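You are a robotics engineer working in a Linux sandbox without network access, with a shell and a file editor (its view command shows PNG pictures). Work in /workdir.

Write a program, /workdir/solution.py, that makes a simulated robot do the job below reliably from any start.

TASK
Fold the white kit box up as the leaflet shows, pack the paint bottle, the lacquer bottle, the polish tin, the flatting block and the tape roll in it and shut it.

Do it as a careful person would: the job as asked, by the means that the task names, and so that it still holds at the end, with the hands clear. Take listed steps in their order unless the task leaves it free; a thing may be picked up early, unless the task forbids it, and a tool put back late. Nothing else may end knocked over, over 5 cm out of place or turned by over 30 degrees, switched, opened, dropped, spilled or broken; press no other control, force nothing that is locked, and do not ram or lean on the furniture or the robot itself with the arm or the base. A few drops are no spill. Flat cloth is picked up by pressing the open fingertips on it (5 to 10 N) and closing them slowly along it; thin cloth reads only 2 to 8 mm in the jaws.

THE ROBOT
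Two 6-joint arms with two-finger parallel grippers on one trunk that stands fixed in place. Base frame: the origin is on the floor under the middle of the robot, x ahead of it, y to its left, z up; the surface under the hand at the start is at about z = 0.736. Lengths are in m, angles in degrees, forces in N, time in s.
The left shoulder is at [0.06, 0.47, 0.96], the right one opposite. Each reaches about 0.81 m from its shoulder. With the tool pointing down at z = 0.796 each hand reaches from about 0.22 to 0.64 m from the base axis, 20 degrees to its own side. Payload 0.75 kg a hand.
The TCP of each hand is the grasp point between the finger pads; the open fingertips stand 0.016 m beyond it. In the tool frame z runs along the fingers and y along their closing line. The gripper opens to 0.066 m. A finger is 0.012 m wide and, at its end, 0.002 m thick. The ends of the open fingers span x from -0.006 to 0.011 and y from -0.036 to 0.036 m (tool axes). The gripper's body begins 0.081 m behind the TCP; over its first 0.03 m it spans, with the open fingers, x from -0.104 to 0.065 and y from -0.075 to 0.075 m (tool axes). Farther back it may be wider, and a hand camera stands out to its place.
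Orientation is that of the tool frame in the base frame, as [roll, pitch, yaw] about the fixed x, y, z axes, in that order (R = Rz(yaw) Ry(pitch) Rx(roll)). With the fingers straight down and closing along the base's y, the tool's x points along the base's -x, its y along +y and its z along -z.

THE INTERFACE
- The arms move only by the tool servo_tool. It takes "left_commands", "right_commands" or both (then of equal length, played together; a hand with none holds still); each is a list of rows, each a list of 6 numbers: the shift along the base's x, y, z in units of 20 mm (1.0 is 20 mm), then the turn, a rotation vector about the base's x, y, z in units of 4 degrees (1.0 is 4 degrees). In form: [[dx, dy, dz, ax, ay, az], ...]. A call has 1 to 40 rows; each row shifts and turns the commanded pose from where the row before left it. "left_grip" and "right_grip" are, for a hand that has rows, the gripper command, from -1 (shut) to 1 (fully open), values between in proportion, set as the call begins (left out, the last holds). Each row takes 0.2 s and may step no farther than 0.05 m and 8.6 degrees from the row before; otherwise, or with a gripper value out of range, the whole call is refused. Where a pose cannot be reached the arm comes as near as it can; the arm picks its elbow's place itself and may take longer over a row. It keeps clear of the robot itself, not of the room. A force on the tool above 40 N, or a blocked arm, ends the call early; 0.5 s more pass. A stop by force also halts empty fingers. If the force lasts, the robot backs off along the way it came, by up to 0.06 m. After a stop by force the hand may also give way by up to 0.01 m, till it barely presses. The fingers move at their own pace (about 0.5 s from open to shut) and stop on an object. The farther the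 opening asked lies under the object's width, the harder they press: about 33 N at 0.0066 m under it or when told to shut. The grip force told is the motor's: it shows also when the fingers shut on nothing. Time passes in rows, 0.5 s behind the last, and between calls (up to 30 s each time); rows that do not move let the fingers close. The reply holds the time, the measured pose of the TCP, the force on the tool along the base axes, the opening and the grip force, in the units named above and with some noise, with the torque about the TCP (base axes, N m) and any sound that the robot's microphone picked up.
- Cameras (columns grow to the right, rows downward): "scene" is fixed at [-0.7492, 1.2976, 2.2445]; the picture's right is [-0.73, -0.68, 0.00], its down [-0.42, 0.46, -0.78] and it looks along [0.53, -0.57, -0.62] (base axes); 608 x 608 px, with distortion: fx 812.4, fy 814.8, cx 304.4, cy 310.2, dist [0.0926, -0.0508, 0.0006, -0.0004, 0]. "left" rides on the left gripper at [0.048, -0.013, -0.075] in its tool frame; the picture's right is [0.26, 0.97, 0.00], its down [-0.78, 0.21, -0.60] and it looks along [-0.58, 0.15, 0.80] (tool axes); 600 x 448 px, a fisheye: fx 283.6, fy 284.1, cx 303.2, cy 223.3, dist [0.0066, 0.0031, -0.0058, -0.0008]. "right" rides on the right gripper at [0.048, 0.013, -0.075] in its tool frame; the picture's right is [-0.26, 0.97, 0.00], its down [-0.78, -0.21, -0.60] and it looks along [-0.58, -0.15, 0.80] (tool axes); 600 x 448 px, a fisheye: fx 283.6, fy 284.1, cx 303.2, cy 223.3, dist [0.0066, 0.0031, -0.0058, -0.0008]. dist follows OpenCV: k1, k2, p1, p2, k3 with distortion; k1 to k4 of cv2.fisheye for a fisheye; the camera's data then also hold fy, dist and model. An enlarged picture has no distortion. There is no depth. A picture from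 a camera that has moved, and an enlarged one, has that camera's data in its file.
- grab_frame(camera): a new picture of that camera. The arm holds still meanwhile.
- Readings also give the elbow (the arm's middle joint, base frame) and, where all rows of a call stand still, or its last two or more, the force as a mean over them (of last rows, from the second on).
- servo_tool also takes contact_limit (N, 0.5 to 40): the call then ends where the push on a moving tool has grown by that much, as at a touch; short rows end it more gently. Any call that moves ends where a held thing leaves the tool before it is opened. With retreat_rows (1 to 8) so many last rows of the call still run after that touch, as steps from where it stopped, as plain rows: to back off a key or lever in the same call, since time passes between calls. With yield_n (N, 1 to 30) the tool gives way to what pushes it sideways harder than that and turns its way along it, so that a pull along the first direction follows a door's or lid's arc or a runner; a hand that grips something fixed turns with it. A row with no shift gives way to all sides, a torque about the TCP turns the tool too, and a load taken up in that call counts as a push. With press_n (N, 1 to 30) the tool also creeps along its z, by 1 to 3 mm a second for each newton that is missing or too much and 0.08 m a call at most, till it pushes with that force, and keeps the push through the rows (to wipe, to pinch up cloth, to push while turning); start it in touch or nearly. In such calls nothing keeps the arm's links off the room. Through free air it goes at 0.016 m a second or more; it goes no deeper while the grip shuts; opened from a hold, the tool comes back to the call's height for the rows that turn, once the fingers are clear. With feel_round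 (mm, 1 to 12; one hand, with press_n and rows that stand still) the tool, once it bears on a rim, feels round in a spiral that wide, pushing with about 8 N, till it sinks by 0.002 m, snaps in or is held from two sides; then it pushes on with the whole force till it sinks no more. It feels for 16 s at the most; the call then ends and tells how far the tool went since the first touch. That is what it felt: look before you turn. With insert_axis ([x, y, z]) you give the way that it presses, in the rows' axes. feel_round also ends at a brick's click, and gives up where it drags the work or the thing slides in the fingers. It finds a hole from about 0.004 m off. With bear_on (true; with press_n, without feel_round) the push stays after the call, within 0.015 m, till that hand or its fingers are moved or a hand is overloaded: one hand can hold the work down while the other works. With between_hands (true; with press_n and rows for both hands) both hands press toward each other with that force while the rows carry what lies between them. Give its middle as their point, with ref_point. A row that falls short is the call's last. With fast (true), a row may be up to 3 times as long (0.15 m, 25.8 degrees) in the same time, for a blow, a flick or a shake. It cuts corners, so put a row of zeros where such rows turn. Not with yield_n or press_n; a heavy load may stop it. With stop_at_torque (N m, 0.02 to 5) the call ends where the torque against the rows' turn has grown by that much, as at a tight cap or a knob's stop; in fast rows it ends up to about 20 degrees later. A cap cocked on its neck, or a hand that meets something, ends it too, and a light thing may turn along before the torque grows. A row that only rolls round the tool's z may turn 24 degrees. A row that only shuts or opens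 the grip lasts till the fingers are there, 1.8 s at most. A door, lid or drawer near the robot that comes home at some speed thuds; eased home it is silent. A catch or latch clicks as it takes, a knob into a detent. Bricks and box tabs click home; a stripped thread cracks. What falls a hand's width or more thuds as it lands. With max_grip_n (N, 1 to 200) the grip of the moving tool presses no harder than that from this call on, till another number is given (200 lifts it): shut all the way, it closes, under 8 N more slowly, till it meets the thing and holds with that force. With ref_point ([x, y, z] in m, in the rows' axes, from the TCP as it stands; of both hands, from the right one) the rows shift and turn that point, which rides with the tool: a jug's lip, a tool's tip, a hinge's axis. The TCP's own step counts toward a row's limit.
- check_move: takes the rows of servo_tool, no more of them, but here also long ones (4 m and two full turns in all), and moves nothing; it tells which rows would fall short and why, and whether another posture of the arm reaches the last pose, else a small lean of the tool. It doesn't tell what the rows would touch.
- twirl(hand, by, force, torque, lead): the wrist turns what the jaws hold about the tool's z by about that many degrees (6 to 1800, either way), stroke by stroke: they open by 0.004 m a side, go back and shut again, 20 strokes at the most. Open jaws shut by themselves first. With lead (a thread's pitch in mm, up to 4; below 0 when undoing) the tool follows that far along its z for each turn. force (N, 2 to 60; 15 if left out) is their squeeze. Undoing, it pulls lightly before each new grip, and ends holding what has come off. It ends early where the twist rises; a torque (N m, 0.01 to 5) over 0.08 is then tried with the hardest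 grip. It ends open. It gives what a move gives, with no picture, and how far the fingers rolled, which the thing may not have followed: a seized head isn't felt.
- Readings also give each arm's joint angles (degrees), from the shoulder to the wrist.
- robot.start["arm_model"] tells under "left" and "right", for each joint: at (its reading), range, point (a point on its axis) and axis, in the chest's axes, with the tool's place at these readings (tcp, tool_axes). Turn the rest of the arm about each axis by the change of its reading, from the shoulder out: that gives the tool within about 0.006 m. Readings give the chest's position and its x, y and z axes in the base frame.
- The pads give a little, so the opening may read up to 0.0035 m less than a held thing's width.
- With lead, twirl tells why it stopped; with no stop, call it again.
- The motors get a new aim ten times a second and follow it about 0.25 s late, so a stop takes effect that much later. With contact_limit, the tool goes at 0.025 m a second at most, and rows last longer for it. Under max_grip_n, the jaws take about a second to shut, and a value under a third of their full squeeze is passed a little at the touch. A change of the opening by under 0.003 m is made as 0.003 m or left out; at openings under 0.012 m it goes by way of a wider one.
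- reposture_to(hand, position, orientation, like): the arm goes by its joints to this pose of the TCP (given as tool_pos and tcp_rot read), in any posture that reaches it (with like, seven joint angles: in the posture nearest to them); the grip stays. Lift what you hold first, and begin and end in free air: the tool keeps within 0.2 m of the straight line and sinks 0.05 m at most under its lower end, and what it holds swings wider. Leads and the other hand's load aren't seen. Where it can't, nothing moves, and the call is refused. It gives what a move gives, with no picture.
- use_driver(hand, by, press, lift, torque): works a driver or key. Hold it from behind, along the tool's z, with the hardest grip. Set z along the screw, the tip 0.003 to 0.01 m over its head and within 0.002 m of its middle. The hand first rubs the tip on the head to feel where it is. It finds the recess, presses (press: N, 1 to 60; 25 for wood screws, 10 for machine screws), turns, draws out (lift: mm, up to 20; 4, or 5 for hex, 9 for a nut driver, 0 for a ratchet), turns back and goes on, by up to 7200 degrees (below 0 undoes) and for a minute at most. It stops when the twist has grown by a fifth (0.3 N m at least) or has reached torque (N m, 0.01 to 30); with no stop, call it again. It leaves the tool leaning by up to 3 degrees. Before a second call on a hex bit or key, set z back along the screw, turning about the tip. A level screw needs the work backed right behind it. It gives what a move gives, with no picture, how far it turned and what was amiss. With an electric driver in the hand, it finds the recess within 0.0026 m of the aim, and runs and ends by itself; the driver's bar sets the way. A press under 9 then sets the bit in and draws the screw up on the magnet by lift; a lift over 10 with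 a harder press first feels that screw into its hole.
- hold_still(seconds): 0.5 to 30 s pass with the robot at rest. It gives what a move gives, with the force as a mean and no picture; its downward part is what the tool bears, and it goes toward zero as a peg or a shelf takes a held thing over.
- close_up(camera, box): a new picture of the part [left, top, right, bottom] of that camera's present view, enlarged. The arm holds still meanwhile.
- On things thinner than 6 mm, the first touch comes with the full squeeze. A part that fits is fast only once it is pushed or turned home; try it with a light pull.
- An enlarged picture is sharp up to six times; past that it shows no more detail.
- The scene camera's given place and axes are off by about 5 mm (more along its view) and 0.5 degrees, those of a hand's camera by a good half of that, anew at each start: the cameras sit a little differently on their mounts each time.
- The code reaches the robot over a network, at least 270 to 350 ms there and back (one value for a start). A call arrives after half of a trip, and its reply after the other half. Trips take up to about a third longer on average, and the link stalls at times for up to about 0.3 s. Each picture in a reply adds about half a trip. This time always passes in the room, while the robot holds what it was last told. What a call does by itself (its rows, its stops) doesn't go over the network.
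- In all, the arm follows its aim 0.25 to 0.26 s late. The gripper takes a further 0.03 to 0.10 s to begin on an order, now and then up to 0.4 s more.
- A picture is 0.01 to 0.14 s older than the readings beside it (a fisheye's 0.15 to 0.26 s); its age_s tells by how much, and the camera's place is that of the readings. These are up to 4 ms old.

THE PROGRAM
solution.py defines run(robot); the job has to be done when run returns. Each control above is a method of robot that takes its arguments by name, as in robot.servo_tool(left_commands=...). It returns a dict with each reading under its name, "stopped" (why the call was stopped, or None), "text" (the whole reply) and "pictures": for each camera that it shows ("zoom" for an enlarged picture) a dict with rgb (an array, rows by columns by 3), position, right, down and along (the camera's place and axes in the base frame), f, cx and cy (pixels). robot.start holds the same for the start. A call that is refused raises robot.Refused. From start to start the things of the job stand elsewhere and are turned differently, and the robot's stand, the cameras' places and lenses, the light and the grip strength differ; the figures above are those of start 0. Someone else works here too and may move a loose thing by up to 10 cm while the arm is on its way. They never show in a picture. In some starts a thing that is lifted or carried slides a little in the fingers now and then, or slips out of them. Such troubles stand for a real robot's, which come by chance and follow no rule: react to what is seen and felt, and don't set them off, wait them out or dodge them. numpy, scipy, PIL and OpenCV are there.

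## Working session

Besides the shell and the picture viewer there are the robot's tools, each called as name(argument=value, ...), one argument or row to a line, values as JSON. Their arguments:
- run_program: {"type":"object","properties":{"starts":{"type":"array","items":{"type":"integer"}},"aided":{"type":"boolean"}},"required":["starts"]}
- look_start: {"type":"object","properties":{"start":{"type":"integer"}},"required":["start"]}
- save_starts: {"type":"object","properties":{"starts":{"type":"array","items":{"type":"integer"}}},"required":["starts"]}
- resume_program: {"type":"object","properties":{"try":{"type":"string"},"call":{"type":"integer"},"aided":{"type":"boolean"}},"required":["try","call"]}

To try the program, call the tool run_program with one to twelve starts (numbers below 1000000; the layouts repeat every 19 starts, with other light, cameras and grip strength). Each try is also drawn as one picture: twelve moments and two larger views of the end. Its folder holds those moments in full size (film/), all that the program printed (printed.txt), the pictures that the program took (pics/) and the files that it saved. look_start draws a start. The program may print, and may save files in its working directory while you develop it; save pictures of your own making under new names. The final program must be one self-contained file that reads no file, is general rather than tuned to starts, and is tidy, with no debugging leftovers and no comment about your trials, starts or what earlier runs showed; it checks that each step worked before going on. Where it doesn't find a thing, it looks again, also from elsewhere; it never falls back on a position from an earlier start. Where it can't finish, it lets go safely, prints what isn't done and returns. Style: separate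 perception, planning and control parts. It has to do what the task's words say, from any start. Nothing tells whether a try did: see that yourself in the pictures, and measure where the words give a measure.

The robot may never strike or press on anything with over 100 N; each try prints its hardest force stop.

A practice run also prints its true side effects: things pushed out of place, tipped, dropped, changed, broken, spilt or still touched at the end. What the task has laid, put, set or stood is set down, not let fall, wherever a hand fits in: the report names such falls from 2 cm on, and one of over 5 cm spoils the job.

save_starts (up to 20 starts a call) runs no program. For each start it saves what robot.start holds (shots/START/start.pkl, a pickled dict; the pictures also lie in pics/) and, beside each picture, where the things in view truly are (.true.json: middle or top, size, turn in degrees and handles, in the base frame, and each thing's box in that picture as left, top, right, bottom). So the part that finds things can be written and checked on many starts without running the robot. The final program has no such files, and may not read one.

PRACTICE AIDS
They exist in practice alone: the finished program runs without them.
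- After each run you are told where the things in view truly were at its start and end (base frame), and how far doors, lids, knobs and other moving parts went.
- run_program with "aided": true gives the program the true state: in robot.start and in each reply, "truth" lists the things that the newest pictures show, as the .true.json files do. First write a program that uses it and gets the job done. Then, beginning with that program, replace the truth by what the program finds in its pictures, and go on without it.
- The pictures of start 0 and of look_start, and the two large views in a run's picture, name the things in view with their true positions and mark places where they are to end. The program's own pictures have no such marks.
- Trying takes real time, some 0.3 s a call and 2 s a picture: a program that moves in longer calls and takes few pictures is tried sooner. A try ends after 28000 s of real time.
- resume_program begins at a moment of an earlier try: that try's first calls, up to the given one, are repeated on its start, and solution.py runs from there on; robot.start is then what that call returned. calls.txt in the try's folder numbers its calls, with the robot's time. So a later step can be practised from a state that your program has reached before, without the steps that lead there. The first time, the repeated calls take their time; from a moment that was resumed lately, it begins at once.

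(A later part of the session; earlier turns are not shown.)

```bash
cd /workdir && ls && wc -l src/*
```

```text
__pycache__
dev
exp
old
pics
runs
shots
solution.py
src
start0
  163 src/a_base.py
  134 src/b1_box.py
  182 src/b2_see.py
  124 src/b3_items.py
   68 src/b4_scene.py
  297 src/c1_fold.py
  129 src/c2_pack.py
  174 src/d_control.py
  359 src/e_job.py
 1630 total
```

```bash
cd /workdir && cat src/a_base.py src/b1_box.py
```

```text
"""Folds the white kit box up from its flat blank, packs five things in it and shuts it."""

from contextlib import suppress
from functools import cached_property, partial
from typing import NamedTuple

import cv2
import numpy as np
from scipy.optimize import least_squares
from scipy.spatial import KDTree
from scipy.spatial.transform import Rotation

# ============================================================== geometry helpers
# Lengths are in millimetres; poses are 4 x 4 matrices.

X, Y, Z = np.eye(3)
HANDS = ("left", "right")


def unit(v):
    v = np.asarray(v, float)
    return v / np.linalg.norm(v, axis=-1, keepdims=True)


def dot(a, b):
    return np.sum(a * b, axis=-1)


def sin(degrees):
    return np.sin(np.radians(degrees))


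def cos(degrees):
    return np.cos(np.radians(degrees))


def grid(*ranges):
    return np.stack(np.meshgrid(*ranges, indexing="ij"), axis=-1).reshape(-1, len(ranges))


def around(reach, step):
    return np.arange(-int(reach / step), int(reach / step) + 1) * float(step)


def from_rotvec(v):
    return cv2.Rodrigues(np.asarray(v, float))[0]


def to_rotvec(m):
    skew = np.array([m[2, 1] - m[1, 2], m[0, 2] - m[2, 0], m[1, 0] - m[0, 1]]) / 2
    angle = np.arctan2(np.linalg.norm(skew), (np.trace(m) - 1) / 2)
    return skew / np.sinc(angle / np.pi) if angle < 3 else Rotation.from_matrix(m).as_rotvec()


def turn(axis, degrees):
    return from_rotvec(unit(axis) * np.radians(degrees))


def pose(point=(0, 0, 0), axes=np.eye(3)):
    t = np.eye(4)
    t[:3, :3], t[:3, 3] = axes, point
    return t


def nudge(values):
    """The pose for a shift (mm) and a rotation vector (degrees)."""
    return pose(values[:3], from_rotvec(np.radians(values[3:])))


def inverse(t):
    return pose(-t[:3, :3].T @ t[:3, 3], t[:3, :3].T)


def apply(t, points):
    return np.asarray(points, float) @ t[:3, :3].T + t[:3, 3]


def about(point, axis, degrees):
    r = turn(axis, degrees)
    return pose(point - r @ point, r)


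def gap(a, b):
    """Shift (mm) and rotation vector (rad) that lead from pose a to pose b."""
    return b[:3, 3] - a[:3, 3], to_rotvec(b[:3, :3] @ a[:3, :3].T)


def blend(a, b, share):
    shift, spin = gap(a, b)
    return pose(a[:3, 3] + shift * share, from_rotvec(spin * share) @ a[:3, :3])


def wrap(degrees, period=360.0):
    return (degrees + period / 2) % period - period / 2


# ============================================================== arm model

SHOULDER = {"left": np.array([60.0, 470.0, 960.0]), "right": np.array([60.0, -470.0, 960.0])}
READ_SIGN = {"left": np.array([-1, 1, 1, -1, 1, -1]), "right": np.ones(6)}
JOINT_LOW = np.radians([-175, -104, 2, -175, -105, -175])
JOINT_HIGH = np.radians([175, 70, 178, 175, 126, 175])
UPPER_ARM = np.array([59.55, 0.0, 300.0])
FOREARM, WRIST_TO_TCP = 300.0, 199.74
FULL_OPEN = 66.0
ROUGH_TABLE_HEIGHT = 738.0
TIP = pose((3.0, 0.0, 16.0))  # the point between the fingertips, in the tool frame


def chain(hand, q):
    """The tip's pose, and a point on and the direction of each joint's axis."""
    r1 = from_rotvec(Z * q[0])
    elbow = SHOULDER[hand] + r1 @ from_rotvec(Y * q[1]) @ UPPER_ARM
    r3 = r1 @ from_rotvec(Y * (q[1] + q[2] - np.pi / 2))
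    wrist = elbow + r3[:, 0] * FOREARM
    r4 = r3 @ from_rotvec(X * q[3])
    r5 = r4 @ from_rotvec(Y * q[4])
    r = r5 @ from_rotvec(X * q[5]) @ turn(Y, 90)
    points = np.array([SHOULDER[hand], SHOULDER[hand], elbow, wrist, wrist, wrist])
    axes = np.array([Z, r1[:, 1], r1[:, 1], r3[:, 0], r4[:, 1], r5[:, 0]])
    return pose(wrist + r[:, 2] * WRIST_TO_TCP, r) @ TIP, points, axes


def forward(hand, q):
    return chain(hand, q)[0]


def wrist_of(tip):
    return apply(tip, -TIP[:3, 3] - Z * WRIST_TO_TCP)


def joints_for(hand, tip):
    """Joint angles for a tip pose (elbow up, wrist bent down); stretched if it is too far."""
    w = wrist_of(tip) - SHOULDER[hand]
    heading, reach, span = np.arctan2(w[1], w[0]), np.hypot(w[0], w[1]), np.linalg.norm(w)
    upper = np.linalg.norm(UPPER_ARM)
    rise = np.arctan2(w[2], reach) + np.arccos(min(1.0, (upper**2 + span**2 - FOREARM**2) / (2 * upper * span)))
    shoulder = np.pi / 2 - rise - np.arctan2(UPPER_ARM[0], UPPER_ARM[2])
    pitch = np.arctan2(upper * np.sin(rise) - w[2], reach - upper * np.cos(rise))
    m = (from_rotvec(Z * heading) @ from_rotvec(Y * pitch)).T @ tip[:3, :3] @ turn(Y, -90)
    return np.array([heading, shoulder, pitch - shoulder + np.pi / 2, np.arctan2(m[1, 0], -m[2, 0]),
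                     np.arccos(np.clip(m[0, 0], -1, 1)), np.arctan2(m[0, 1], m[0, 2])])


def gravity_torque(hand, q):
    """The torque of the arm's own weight about each joint, in N m."""
    tip, points, axes = chain(hand, q)
    _, shoulder, elbow, wrist = points[:4]
    links = ((0.93, shoulder + 0.7 * (elbow - shoulder), 2), (0.9, elbow + 0.65 * (wrist - elbow), 3),
             (0.7, wrist + tip[:3, :3] @ (-20, 0, 100), 6))
    return sum(np.cross(axes, middle - points)[:, 2] * -0.00981 * mass * (np.arange(6) < joints)
               for mass, middle, joints in links)


def sag(hand, q):
    return np.radians([0, 0.12, 0.15, 0.85, 0.65, 0]) * gravity_torque(hand, q)


def aim(along, under):
    """Tool axes with the fingers along one direction and the camera's side toward another."""
    z = unit(along)
    x = unit(under - z * np.dot(under, z))
    return np.stack([x, np.cross(z, x), z], axis=1)


# ============================================================== box model
# Box frame: x across the base, y from the front wall toward the lid, z up from the card's middle plane.
# A panel is given as it lies in the flat blank; "+" and "-" name the panels at positive and negative x.

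CARD = 3.0


def mirrored(half):
    return half + [(-x, y) for x, y in reversed(half)]


def make_panels():
    """name: (parent, a point on the crease, the crease's axis, outline)."""
    panels = {
        "base": (None, None, None, mirrored([(96.5, -86.5), (96.5, 86.5)])),
        "front": ("base", (0, -86.5), -X, mirrored([(98, -137.7), (98, -86.5)])),
        "rim": ("front", (0, -137.7), -X, mirrored([(93.7, -144.5), (94, -137.7)])),
        "inner": ("rim", (0, -144.5), -X, mirrored([(36, -194.5), (37.5, -197.5), (69.5, -197.5), (71, -194.5),
                                                    (90.5, -194.5), (93.7, -144.5)])),
        "back": ("base", (0, 86.5), X, mirrored([(96.5, 86.5), (96.5, 137.4)])),
        "lid": ("back", (0, 137.4), X, mirrored([(92, 137.4), (92, 300.4)])),
        "flap": ("lid", (0, 300.4), X, mirrored([(86.7, 300.4), (75.5, 342)])),
    }
    for s, sign in ((1, "+"), (-1, "-")):
        outlines = {
            "side": ("base", (96.5, 0), -s * Y, [(96.5, -83.5), (147.3, -83.5), (147.3, 83.5), (96.5, 83.5)]),
            "front ear": ("side" + sign, (0, -83), -X,
                          [(99.8, -144.3), (135.5, -144.3), (145.3, -124.5), (145.3, -83), (99.8, -83)]),
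            "back ear": ("side" + sign, (0, 83), X,
                         [(99.8, 83), (145.5, 83), (145.5, 121), (135.5, 140.3), (99.8, 140.3)]),
            "wing": ("lid", (92, 0), -s * Y, [(92, 143.3), (100, 144), (108, 149), (117, 159), (126, 173),
                                              (134.5, 190), (134.5, 277), (92, 293)]),
        }
        for name, (parent, point, axis, outline) in outlines.items():
            panels[name + sign] = (parent, (s * point[0], point[1]), axis, [(s * x, y) for x, y in outline][::s])
    return {n: (parent, None if p is None else np.r_[p, 0.0], axis, np.array(outline, float))
            for n, (parent, p, axis, outline) in panels.items()}


PANELS = make_panels()
SLOTS = [np.array([(36, -83.3), (36, -79), (71, -79), (71, -83.3)]) - (shift, 0) for shift in (0, 107)]
PATTERN_CORNER, PATTERN_CELL = np.array([-150.0, -200.0]), 0.25


def make_pattern():
    """A raster of the blank that holds each panel's number, and -1 off the card."""
    pattern = np.full((2200, 1200), -1, np.int8)
    for number, outline in list(enumerate(p[3] for p in PANELS.values())) + [(-1, slot) for slot in SLOTS]:
        cv2.fillPoly(pattern, [np.round((outline - PATTERN_CORNER) / PATTERN_CELL).astype(np.int32)], number)
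    return pattern


PATTERN = make_pattern()


def panel_at(points):
    cells = np.clip((points[..., :2] - PATTERN_CORNER) / PATTERN_CELL + 0.5, 0, (1199, 2199)).astype(int)
    return PATTERN[cells[..., 1], cells[..., 0]]


def make_edges(spacing=4.0):
    """Points along all edges: panel number, point, outward normal, and face (1 or -1 at a cut, 0 at a crease)."""
    edges = []
    for number, outline in list(enumerate(p[3] for p in PANELS.values())) + [(0, slot) for slot in SLOTS]:
        for a, b in zip(outline, np.roll(outline, -1, axis=0)):
            count = int(np.linalg.norm(b - a) / spacing)
            normal = np.cross(unit(np.r_[b - a, 0]), Z)
            for share in (np.arange(count) + 0.5) / count if count > 1 else []:
                point = np.r_[a + (b - a) * share, 0]
                neighbour = panel_at(point + normal * 0.8)
                faces = (1, -1) if neighbour < 0 else (0,) if neighbour < number else ()
                edges += [(number, point + Z * face * CARD / 2, normal, face) for face in faces]
    return [np.array(column) for column in zip(*edges)]


EDGE_PANEL, EDGE_POINT, EDGE_NORMAL, EDGE_FACE = make_edges()


class Box:
    """Where the box lies and how far each crease is folded (degrees).

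    With side -1 the lid lies to the right and the frame is mirrored, so x still points away from the robot.
    """

    def __init__(self, spot, height, side, folds=None):
        self.spot, self.height, self.side = np.array(spot, float), height, side  # spot: x, y, yaw
        self.folds = dict.fromkeys(PANELS, 0.0) | (folds or {})
        self.place = pose((spot[0], spot[1], height), turn(Z, spot[2]) * (1, side, 1))

    def changed(self, by=(0, 0, 0), folds=None):
        return Box(self.spot + by, self.height, self.side, self.folds | (folds or {}))

    @cached_property
    def poses(self):
        """For each panel, the transform from the flat blank to the base frame."""
        poses = {}
        for name, (parent, point, axis, _) in PANELS.items():
            poses[name] = self.place if parent is None else poses[parent] @ about(point, axis, self.folds[name])
        return np.array(list(poses.values()))

    def carry(self, panels, points):
        return np.einsum("nij,nj->ni", self.poses[panels, :3, :3], points) + self.poses[panels, :3, 3]

    def depth(self, eye, points):
        """How far from the eye the line of sight through each point first meets card."""
        eyes = np.einsum("kji,kj->ki", self.poses[:, :3, :3], eye - self.poses[:, :3, 3])[:, None]
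        rays = unit(points - eye) @ self.poses[:, :3, :3]
        lengths = -eyes[..., 2] / (rays[..., 2] + 1e-12)
        met = panel_at(eyes + rays * lengths[..., None]) == np.arange(len(PANELS))[:, None]
        return np.where(met & (lengths > 0), lengths, np.inf).min(axis=0)

    def edges(self, eye, band=1.5):
        """The edge points that show as a step from white to dark, with this wide a band on either side.

        Returns their panels, their places and the directions toward the dark side.
        """
        points = self.carry(EDGE_PANEL, EDGE_POINT)
        normals = self.carry(EDGE_PANEL, EDGE_POINT + EDGE_NORMAL) - points
        ups, rays = self.poses[EDGE_PANEL, :3, 2], unit(points - eye)
        faces = ups * EDGE_FACE[:, None]
        cut_width = -dot(normals, rays) * CARD * (EDGE_FACE != 0)
        darkward = unit(np.cross(np.cross(ups, normals), rays))
        darkward *= np.sign(dot(darkward, np.where(cut_width[:, None] > 0, -faces, normals)))[:, None]
        points = points + darkward * (EDGE_FACE == 0)[:, None] * CARD / 2
        dark = cut_width > band * 0.8
        kept = np.flatnonzero(dark | (dot(faces, rays) <= 0))
        points, step = points[kept], darkward[kept] * (band + 1)
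        shown = ((self.depth(eye, points) > np.linalg.norm(points - eye, axis=1) - 4)
                 & np.isfinite(self.depth(eye, points - step)) & (dark[kept] | np.isinf(self.depth(eye, points + step))))
        return EDGE_PANEL[kept[shown]], points[shown], darkward[kept[shown]]
```

```bash
cd /workdir && cat src/c1_fold.py src/c2_pack.py
```

```text
# ============================================================== planning: what the arms can do

HAND_CORNERS = np.array([(0, 75, -100), (0, -75, -100), (-115, 24, -115), (-115, -24, -115), (62, 0, -100)])


def strain(hand, tip):
    """0 for a tip pose that the arm takes with ease, well clear of the trunk; more, the farther it is from that."""
    q = np.degrees(joints_for(hand, tip))
    beyond = (q[1] - 66, 18 - q[2], 20 - q[4], q[4] - 118, abs(q[5]) - 163, 180 - apply(tip, HAND_CORNERS)[:, 0].min())
    return sum(max(b, 0) for b in beyond)


def way_strain(hand, tips):
    rolls = [joints_for(hand, tip)[5] for tip in tips]
    return max(strain(hand, tip) for tip in tips) + 100 * (np.abs(np.diff(rolls)) > np.pi).any()


class Stop(NamedTuple):
    """A pose for the tip, and the force (N) that it is to push with there."""
    tip: np.ndarray
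    push: np.ndarray = np.zeros(3)

    def placed(self, frame):
        """This stop of a frame that may be mirrored, in the base frame."""
        return Stop(frame @ self.tip * (1, np.sign(np.linalg.det(frame)), 1, 1), frame[:3, :3] @ self.push)


def at(point, axes, contact=(0, 0, 0), push=(0, 0, 0)):
    """The stop that puts a point of the hand (contact, in tool axes from the tip) here."""
    return Stop(pose(point, axes) @ pose(-np.array(contact)), np.array(push, float))


def own_side(hand, origin):
    """A frame in which stops laid out for the right hand serve this hand."""
    return pose(origin, np.diag([1, -np.sign(SHOULDER[hand][1]), 1]))


def survey_stops(hand, shift):
    """Stops from which a hand's camera sees its half of the table."""
    stops = [at((x, -380 + shift, 290), aim((lean, 0, -1), -X)) for x, lean in ((330, -0.2), (430, 0), (510, 0.2))]
    return [stop.placed(own_side(hand, Z * ROUGH_TABLE_HEIGHT)) for stop in stops]


def rest_stop(hand):
    return at((350, -330, 170), aim((0.1, 0.15, -1), -X - Y)).placed(own_side(hand, Z * ROUGH_TABLE_HEIGHT))


def clear_height(box):
    """The height at which the fingertips pass over the box and the things."""
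    return max(box.carry(EDGE_PANEL, EDGE_POINT)[:, 2].max(), box.height + 25) + 22


def calibration_stops(hand, blank):
    """Stops from which a hand's camera sees the blank, in postures like those of the work."""
    x, y, z = apply(blank.place, Y * 70)
    frame = own_side(hand, (np.clip(x, 350, 430), np.clip(y, -60, 60) if y * SHOULDER[hand][1] > 0 else 0, z))
    return [at(point, aim((*lean, -1), under)).placed(frame) for point, lean, under in (
        ((0, -150, 150), (0.1, 0.1), -Y), ((-80, -90, 70), (0, 0.2), -Y), ((70, -110, 70), (0.1, 0.5), -Y),
        ((40, -120, 120), (-0.2, 0.3), X - Y), ((0, -20, 90), (0.15, 0.7), -Y), ((0, -150, 70), (0.1, 1.1), -Y),
        ((20, -60, 110), (0.5, 0.4), -X - Y), ((-90, -80, 90), (0.05, 0.9), -X), ((-100, -130, 110), (0, 0.1), -X))]


# ============================================================== planning: folding
# All in the box frame. The front hand works from the front wall's side, the back hand from the lid's.

FRONT, BACK = 0, 1
WALL_HEIGHT = 53.0
PRIED, RAISED = 6.5, 11.0  # the folds from which a finger gets under a panel, and under the lid
BLANK_SPOT, LID_SPOT, TRAY_Y = (410, -50), (390, -120), -40  # for the walls, for the lid's folds, for packing


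def hand_for(role, box):
    return "right" if (role == FRONT) == (box.side > 0) else "left"


def lookout(role, x=0.0):
    """Where a hand waits over its end of the tray and looks at it."""
    toward = 1 if role == FRONT else -1
    return at((x, -150 * toward, 130), aim((0.1, 0.28 * toward, -1), -toward * Y))


def lid_lookout(x=0.0):
    return at((x, 345, 150), aim((0.05, -0.4, -1), -Y))


class Hold(NamedTuple):
    """A hand's shut fingertips pinning the card to the table."""
    role: int
    point: tuple
    along: tuple
    under: tuple

    def stop(self, height, force=0.0):
        return at((*self.point, height), aim(self.along, np.array(self.under)), push=-Z * force)


def drag_hold(role, blank, spot):
    """The easiest hold with which a hand slides its end of the blank to the spot."""
    y, toward = (-110, 1) if role == FRONT else (170, -1)
    places = [blank.changed((spot - blank.spot) * share).place for share in (0, 0.5, 1)]

    def cost(hold):
        tips = [hold.stop(height).placed(place).tip for place in places for height in (0, 90)]
        return way_strain(hand_for(role, blank), tips) + np.hypot(hold.along[0] - 0.1, hold.along[1] - 0.3 * toward)

    return min((Hold(role, (x, y), (lean_x, lean_y * toward, -1), (0, -toward, 0))
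                for x, lean_x, lean_y in grid([0, -50], [-0.1, 0.1, 0.3, 0.5], [0.1, 0.3, 0.5, 0.7, 0.9])), key=cost)


class Leaf(NamedTuple):
    """A panel that lies flat and is raised with the inner face of one open finger."""
    hold: Hold
    lookout: Stop
    hinge: np.ndarray  # the point of the crease in line with where the edge is pried
    out: np.ndarray  # from there to the free edge
    width: float  # the hand's opening
    under: np.ndarray
    leans: tuple  # of the fingers along the crease: to pry, to bend
    shift: np.ndarray  # from where it is pried to where it is bent
    wanted: tuple  # the least angle that will do, and the one to try for
    bends: tuple  # how far it is bent at first, and at most
    seconds: float = 8.0  # for which it is held bent

    def stop(self, lean, out, up, push=(0, 0, 0), shift=0.0):
        outward = unit(self.out)
        axes = turn(np.cross(Z, outward), 5) @ aim(lean - Z, self.under)
        corner = (-6 * np.sign(axes[2, 0]), np.sign(axes[:, 1] @ outward) * self.width / 2, 0)
        return at(self.hinge + shift + outward * out + Z * up, axes, corner, push)

    def pry(self, lean_factor=1.0):
        """Stops that jam the finger against the cut edge, take it up by friction and leave it."""
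        length, lean, outward = np.linalg.norm(self.out), self.leans[0] * lean_factor, unit(self.out)
        to_hold = np.r_[self.hold.point, 0] - self.hinge - self.out
        jam = 8 * to_hold / -(to_hold @ outward)
        stops = [self.stop(lean, length + 11, 6), self.stop(lean, length + 7, -1.5),
                 self.stop(lean, length + 7, -1.5, -3 * Z), self.stop(lean, length, -1.5, jam - 5 * Z)]
        for a in (4, 8, 16, 24, 32, 45):
            push = jam * cos(a) + Z * (2 - 8 * sin(a)) + min(3, 0.2 * a) * (Z * cos(a) - outward * sin(a))
            stops.append(self.stop(lean, length * cos(a) - 8 * min(1, a / 15) ** 0.5, length * sin(a) - 1.5, push))
        return stops + [self.stop(lean, length + 12, length * 0.6)]

    def bend(self, now, angle, lean_factor=1.0):
        """Stops that push the raised panel over to this angle; the last four let it spring back."""
        length, lean, outward = np.linalg.norm(self.out), self.leans[1] * lean_factor, unit(self.out)
        arm = length - 12
        there = [(length + 10, 4, Z * 0)] + ([(arm, 6, Z * 0)] if now < 45 else [])
        there += [(arm * cos(a), arm * sin(a), 3 * (Z * cos(a) - outward * sin(a)))
                  for a in np.linspace(30, angle, int(angle / 25) + 1)]
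        back = [(0, arm, Z * 0), (arm * 0.7, arm, Z * 0), (length * 0.9, arm, Z * 0), (length * 0.9, 75, Z * 0)]
        return [self.stop(lean, *values, shift=self.shift) for values in there + back]


LEAVES = {
    "side+": Leaf(Hold(BACK, (-40, -5), (0.2, -0.6, -1), (0, 1, 0)), lookout(FRONT, 60), np.array([96.5, -65, 0]),
                  51 * X, 60, -Y, (0.2 * Y, 0.6 * Y), 10 * Y, (68, 77), (145, 150), 14),
    "side-": Leaf(Hold(BACK, (35, -5), (0.15, -0.7, -1), (-1, 1, 0)), lookout(FRONT, -60), np.array([-96.5, -20, 0]),
                  -51 * X, 60, -Y, (0.2 * Y, 0.2 * Y), -35 * Y, (68, 77), (145, 150), 14),
    "inner": Leaf(Hold(BACK, (0, 64), (0.1, -0.6, -1), (0, 1, 0)), at((20, -215, 130), aim((0.1, 0.2, -1), -Y)),
                  np.array([0, -133.5, 0]), -61 * Y, 50, -X, (0.02 * X, 0.02 * X), 0 * X, (6, 6), (0, 0)),
    "wing+": Leaf(Hold(FRONT, (-20, 203), (0.15, 0.7, -1), (0, -1, 0)), lid_lookout(40), np.array([92, 255, 0]),
                  42.5 * X, 50, -Y, (-0.2 * Y, -0.2 * Y), 5 * Y, (84, 90), (160, 170)),
    "wing-": Leaf(Hold(FRONT, (45, 203), (0.15, 0.7, -1), (0, -1, 0)), lid_lookout(-40), np.array([-92, 255, 0]),
                  -42.5 * X, 50, -Y, (-0.2 * Y, -0.2 * Y), 5 * Y, (84, 90), (160, 170)),
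    # The flap is creased only in part: its spring against the front wall is what keeps the lid shut.
    "flap": Leaf(Hold(FRONT, (0, 190), (0.15, 0.7, -1), (0, -1, 0)), at((-10, 400, 110), aim((0.05, -0.6, -1), -X)),
                 np.array([10, 300.4, 0]), 41.6 * Y, 50, -X, (0.1 * X, 0.1 * X), 45 * X, (42, 48), (98, 135)),
}
EAR_HOLDS = {"front": Hold(BACK, (0, 68), (0.1, -0.65, -1), (0, 1, 0)),
             "back": Hold(FRONT, (0, -68), (0.05, 0.65, -1), (0, -1, 0))}
FLOOR_HOLD = Hold(FRONT, (0, 20), (0.1, 0.5, -1), (0, -1, 0))
EAR_WIDTH, PUSH_WIDTH, STRADDLE_WIDTH, TUCK_WIDTH = 38.0, 5.0, 50.0, 32.0  # openings


def ear_ways(name):
    """Stops that sweep an ear inward, low down where that doesn't tip its side, and those that let it go."""
    s, t = 1 if name[-1] == "+" else -1, 1 if name.startswith("back") else -1
    arm = 43 - t

    def stop(a, back=0.0, height=None):
        face = np.array([-s * cos(a), -t * sin(a), 0])
        lean = np.array([0.03 * (s < 0), -t * (np.interp(a, (0, 90), (0.15, 0.4)) if s < 0 and t < 0 else 0.55), 0])
        share = np.clip((a - 60) / 50 if s < 0 else (a - 100) / 40, 0, 1)
        under = turn(Z, s * t * np.interp(a, (105, 150), (0, 48))) @ (t * Y)
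        axes = aim(lean * (1 - share) + face * 0.5 * share - Z, under)
        point = (s * (98 - arm * sin(a)), t * (83 + arm * cos(a) + back),
                 height or np.interp(a, (0, 60, 110, 150), (12, 13, 16, 10)))
        return at(point - face * (1.5 + 6 * abs(axes[:, 0] @ face)), axes, (0, s * t * EAR_WIDTH / 2, 0))

    return ([stop(a) for a in (-40, 0, 20, 40, 65, 90, 110, 125, 138, 150)],
            [stop(130), stop(110), stop(90), stop(90, 22), stop(90, 40, 75)])


PINCH_X = 45.0  # in line with a tab
LOCKED = {"front": 90, "rim": 81, "inner": 99, "side+": 89, "side-": 89, "front ear+": 90, "front ear-": 90}
FRONT_WALL_SHAPES = [dict(zip(("front", "rim", "inner"), folds)) for folds in
                     [(90, 81, 99), *grid([87], [35, 50, 65], [75, 90, 105]), *grid(range(0, 70, 8), [10, 25, 50, 80], [0, 20, 50])]]


def curled(angle, width=0.0):
    """The leading fingertip on the inner wall, when the front wall and the rim are both bent by this angle."""
    y, z = sum(length * np.array([cos(a), sin(a)])
               for length, a in ((51.2, angle), (6.8, 1.5 * angle), (37, 2 * angle), (2, 2 * angle - 90)))
    return leading_tip(-86.5 - y, z, width)


def leading_tip(y, z, width=0.0):
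    return at((PINCH_X, y, z), aim((0, 0.56, -1), -X), (0, width / 2 + 1, 0))


def front_wall_way():
    """Stops that get the shut fingers under the pried inner wall and lift it."""
    return [leading_tip(-210, 20), leading_tip(-203, 3), leading_tip(-190, 5)] + [curled(a) for a in (15, 30, 45)]


def roll_over_stages():
    """(stops, opening): one finger backs the front wall while the other wraps the inner wall round the ears."""
    stages = [([curled(55, 50)], 50), ([curled(75, 50)], 50)]
    for outer, inner in (((-92, 32), (-57, 58)), ((-90, 27), (-56, 43)), ((-89, 23), (-59, 32)),
                         ((-89, 19), (-65, 22)), ((-88, 17), (-78, 17))):
        outer, inner = np.array([PINCH_X, *outer]), np.array([PINCH_X, *inner])
        axes = aim(np.cross(inner - outer, X), -X)
        stages.append(([at((outer + inner) / 2, axes, push=-4 * Z)], np.linalg.norm(inner - outer)))
    return stages


def on_rim(height, force=0.0):
    """The fingers' flank laid across the front wall's rim, where it can't slip off."""
    return at((-62, -81, height), aim((-0.05, -1.15, -1), Y), (10, 0, -18), -Z * force)


def wall_grip():
    return at((0, -82, 28), aim((0.05, 0, -1), -X))


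def on_lid(panel, y, z, back, lid, flap=0.0):
    """Where a point of the lid or its flap is at these folds."""
    box = Box((0, 0, 0), 0, 1, {"back": back, "lid": lid, "flap": flap})
    return apply(box.poses[list(PANELS).index(panel)], (0, y, z))


def flap_grip(back, lid, flap, pull=0.0):
    axes = turn(X, back + lid + flap - 90) @ aim((0.05, 0, -1), -X)
    return at(on_lid("flap", 322, 0, back, lid, flap), axes, push=pull * turn(X, back + lid) @ Y)


def pull_up_ways(flap):
    up = [flap_grip(back, lid, min(flap, most), pull)
          for back, lid, most, pull in ((8, 3, 90, 0), (25, 8, 60, 4), (50, 12, 40, 6), (65, 12, 25, 6))]
    return up, [flap_grip(45, 2, min(flap, 45)), flap_grip(30, 0, flap), flap_grip(16, 0, flap)]


HIGH_LOOKOUT = at((0, 330, 200), aim((0.05, -0.5, -1), -X))
SHUT = {"back": 88, "lid": 90, "flap": 90}
LID_SHAPES = [{"back": back, "lid": lid} for back, lid in
              [*grid(range(10, 45, 3), [0]), *grid(range(30, 90, 7), range(10, 81, 5)), *grid([88], range(70, 97, 2))]]


def tray_stop(y, z):
    """Both open fingertips against the front wall, so that the tray can't slide."""
    return at((0, y, z), aim((0.1, 1.2, -1), -Y), (-5, 0, 0))


def behind_lid(back, lid, lean, along, width, off=3.0):
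    """One fingertip on the lid's outside, so far along it from its crease."""
    return at(on_lid("lid", 137.4 + along, -off, back, lid), aim((0.05, -lean, -1), -X), (0, -width / 2, 0))


def lid_ways(back, lid):
    """Stops that push the lid upright, and those that fold it over with a finger on either side of its crease."""
    first = behind_lid(back, lid, 1.3, 148, PUSH_WIDTH, 16)
    way = [first.placed(pose(Y * 60)), first]
    way += [behind_lid(max(back, b), max(lid, l), lean, along, PUSH_WIDTH)
            for b, l, lean, along in ((36, 0, 1.5, 135), (55, 15, 1.2, 120), (60, 30, 1.2, 70), (62, 30, 1.2, 40))]
    return way, [behind_lid(b, l, lean, along, STRADDLE_WIDTH)
                 for b, l, lean, along in ((80, 35, 1.2, 35), (90, 45, 1.2, 37), (90, 60, 1, 37), (90, 70, 0.8, 37))]


def tuck(lid, tilt, along=144.0, off=0.0):
    """The upper fingertip on the lid, the lower one holding the flap in so that it clears the front wall."""
    axes = turn(X, tilt + lid - 90) @ aim((0.05, 0, -1), -X)
    return at(on_lid("lid", 137.4 + along, -1.5 - off, 90.3, lid), axes, (0, TUCK_WIDTH / 2, 0))


def tuck_way(lid):
    """Stops that slide in along the lid, which bends the flap in, and then lead the lid down."""
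    return [tuck(*values) for values in ((lid + 1, 66, 195, 10), (lid + 1, 66, 165, 6), (lid + 1, 66, 140, 3),
                                         (max(lid, 68), 66, 140), (78, 62, 140), (81, 40), (85, 20))]


def on_top(height, force=0.0):
    return at((0, -45, height), aim((0.1, 0.3, -1), -Y), push=-Z * force)


def angles(name, low, high, step=2.5):
    return [{name: a} for a in np.arange(low, high + 0.1, step)]


# ============================================================== planning: room on the table, and packing

# Where each thing goes: across the tray, and from its middle toward the robot's left.
BERTHS = {"polish tin": (45, -33), "lacquer bottle": (-12, -30), "paint bottle": (-58, -30),
          "flatting block": (42, 30), "tape roll": (-35, 39)}
GRIP_HEIGHT = 6.0
ITEM_GRIP = 15.0  # N
HOVER = pose(-75 * Z)


def work_spot(table, box, x, y):
    """A spot for the box near this one: well on the table, and with room for a finger beyond its far edge."""
    def lack(candidate):
        middles = np.array([(candidate, box.side * (y + along)) for along in (-110, 0, 200)])
        return max(70 - table.room_at(middles).min(), 35 - table.room_at(middles + (147, 0)).min(), 0)
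    return np.array([min(np.arange(385, 446, 5), key=lambda c: lack(c) + 0.1 * abs(c - x)), box.side * y, 0])


def swept_ground(blank, spot):
    """Points that the blank passes on its way to the spot, and that the fingers need around it there."""
    area = grid(np.arange(-180, 181, 12), np.arange(-240, 361, 12), [0])
    card = np.vstack([area[panel_at(area) >= 0], EDGE_POINT[::4]])
    fingers = area[(np.abs(area[:, 1]) < 150) | (np.abs(area[:, 0] - 20) < 50)]
    boxes = [blank.changed((spot - blank.spot) * share) for share in np.linspace(0, 1, 12)]
    return KDTree(np.vstack([apply(b.place, card) for b in boxes] + [apply(boxes[-1].place, fingers)])[:, :2])


def outline(name, item):
    """Points around a thing's top."""
    kind, around_it = KINDS[name], np.arange(0, 360, 10)
    points = np.c_[cos(around_it), sin(around_it)]
    if kind.period:
        points /= np.abs(points).max(axis=1, keepdims=True)
    points = np.c_[points * (kind.length / 2, kind.width / 2), np.full(len(points), kind.height)]
    return apply(pose(item.point, turn(Z, item.yaw)), points)


def is_packed(name, item, box):
    """Whether it lies in the tray, clear of where the wings and the flap go."""
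    x, y, _ = apply(inverse(box.place), outline(name, item)).T
    return np.abs(x).max() < 81 and y.min() > -71 and y.max() < 82


def nearer_hand(point):
    return HANDS[int(point[1] < 0)]


def spare_places(name, scene, needed):
    """Free places near a thing, in easy reach and off the ground that is needed."""
    item = scene.items[name]
    cells = scene.table.cells[::2, ::2].reshape(-1, 2)
    reach = np.linalg.norm(cells - SHOULDER[nearer_hand(item.point)][:2], axis=1)
    cells = cells[(reach < 540) & (cells[:, 0] > 300) & (scene.table.room_at(cells) > 45)]
    lack = np.maximum(70 - needed.query(cells)[0], 0) + np.maximum(75 - scene.table.room_at(cells), 0) / 2
    for other in scene.items.keys() - {name}:
        lack += np.maximum(95 - np.linalg.norm(cells - scene.items[other].point[:2], axis=1), 0)
    best = cells[np.argmin(lack * 30 + np.linalg.norm(cells - item.point[:2], axis=1))]
    return [Item(scene.ground_under(best), item.yaw + by, 0) for by in range(-180, 180, 45)]


def berth(name, box):
    x, y = BERTHS[name]
    return [Item(apply(box.place, (x, 3 + y * box.side, CARD / 2)), box.spot[2] + yaw, 0) for yaw in (90, -90)]


def hand_room(tip, width, points):
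    """The least distance from the points to the wedge that the fingers fill, to their rail and to the bracket."""
    x, y, z = apply(inverse(tip), points).T
    parts = ((np.abs(x) - 6 + 0.3 * z, np.abs(y) - width / 2 - 2.3 + 0.37 * z, z),
             (np.abs(x) - 35, np.abs(y) - 85, z + 82), (np.abs(x + 28) - 100, np.abs(y) - 35, z + 82))
    return np.max(parts, axis=1).min()


class Transfer(NamedTuple):
    hand: str
    width: float  # the opening with which the hand comes down
    way: list  # tip poses from the grip to the release
    place: Item


def carry_points(start, end, box, obstacles):
    """A low way for a thing's underside, round the far side of a raised lid and just over all else."""
    x, y, _ = apply(inverse(box.place), start)
    corners = [start, end]
    if box.folds["back"] > 8 and y > 150:
        corners[1:1] = apply(box.place, [(165, 360, 0), (165, 140, 0)] if x < 150 and y > 300 else [(165, 140, 0)])
    points = np.vstack([np.linspace(a, b, int(np.linalg.norm(b - a) / 25) + 2)[:-1] for a, b in zip(corners, corners[1:])] + [end])
    near = np.linalg.norm(points[:, None, :2] - obstacles[:, :2], axis=-1) < 66
    points[:, 2] = np.maximum(np.where(near, obstacles[:, 2], 0).max(axis=1), box.height + 8) + 14
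    return points


def plan_transfer(name, scene, places):
    """The most upright grip with which a thing can be picked up, carried and set down at one of the places."""
    item, kind, box = scene.items[name], KINDS[name], scene.box
    hand = nearer_hand(item.point)
    obstacles = np.vstack([box.carry(EDGE_PANEL, EDGE_POINT)] + [outline(n, i) for n, i in scene.items.items() if n != name])
    points = carry_points(item.point, places[0].point, box, obstacles)
    widths = [min(kind.width + spare, FULL_OPEN) for spare in (24, 16, 10)]

    def hardship(tip, width):
        corners = apply(tip, HAND_CORNERS)
        over_clutter = (scene.table.room_at(corners[corners[:, 0] > 560]) == 0).any()
        return (strain(hand, tip) + strain(hand, tip @ HOVER) + 8 * over_clutter
                + 2 * max(2 - hand_room(tip, width, obstacles), 0))

    options = []
    for heading, lean in grid(np.arange(0, 360, 180 if kind.period else 20), around(45, 5 if kind.period else 7.5)):
        grip = pose((kind.hold, 0, GRIP_HEIGHT + 5 * abs(sin(lean))), turn(Z, heading) @ turn(Y, lean) @ aim(-Z, X))
        pick = pose(item.point, turn(Z, item.yaw)) @ grip
        width = next((w for w in widths if hand_room(pick, w, obstacles) > 2), widths[-1])
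        at_pick = hardship(pick, width)
        for place in places if at_pick < 40 else []:
            hard = at_pick + hardship(pose(place.point, turn(Z, place.yaw)) @ grip, kind.width + 8)
            short = wrap(place.yaw - item.yaw)
            options += [(hard * 20 + abs(lean) + abs(by) / 12 - width, by, width, grip, place)
                        for by in (short, short - np.copysign(360, short))]
    best, best_cost = None, np.inf
    for cost, by, width, grip, place in sorted(options, key=lambda option: option[0]):
        if cost > best_cost:
            break
        shares = np.linspace(0, 1, (len(points) - 1) * (int(abs(by) / 25 / (len(points) - 1)) + 1) + 1)
        track = np.stack([np.interp(shares, np.linspace(0, 1, len(points)), column) for column in points.T], axis=1)
        way = [pose(point, turn(Z, item.yaw + by * share)) @ grip
               for point, share in zip([item.point, *track, place.point], [0, *shares, 1])]
        on_way = way_strain(hand, way) + max(-min(hand_room(tip, kind.width, obstacles) for tip in way[1:-1:2]), 0)
        if cost + on_way * 20 < best_cost:
            best, best_cost = Transfer(hand, width, way, place), cost + on_way * 20
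    return best
```

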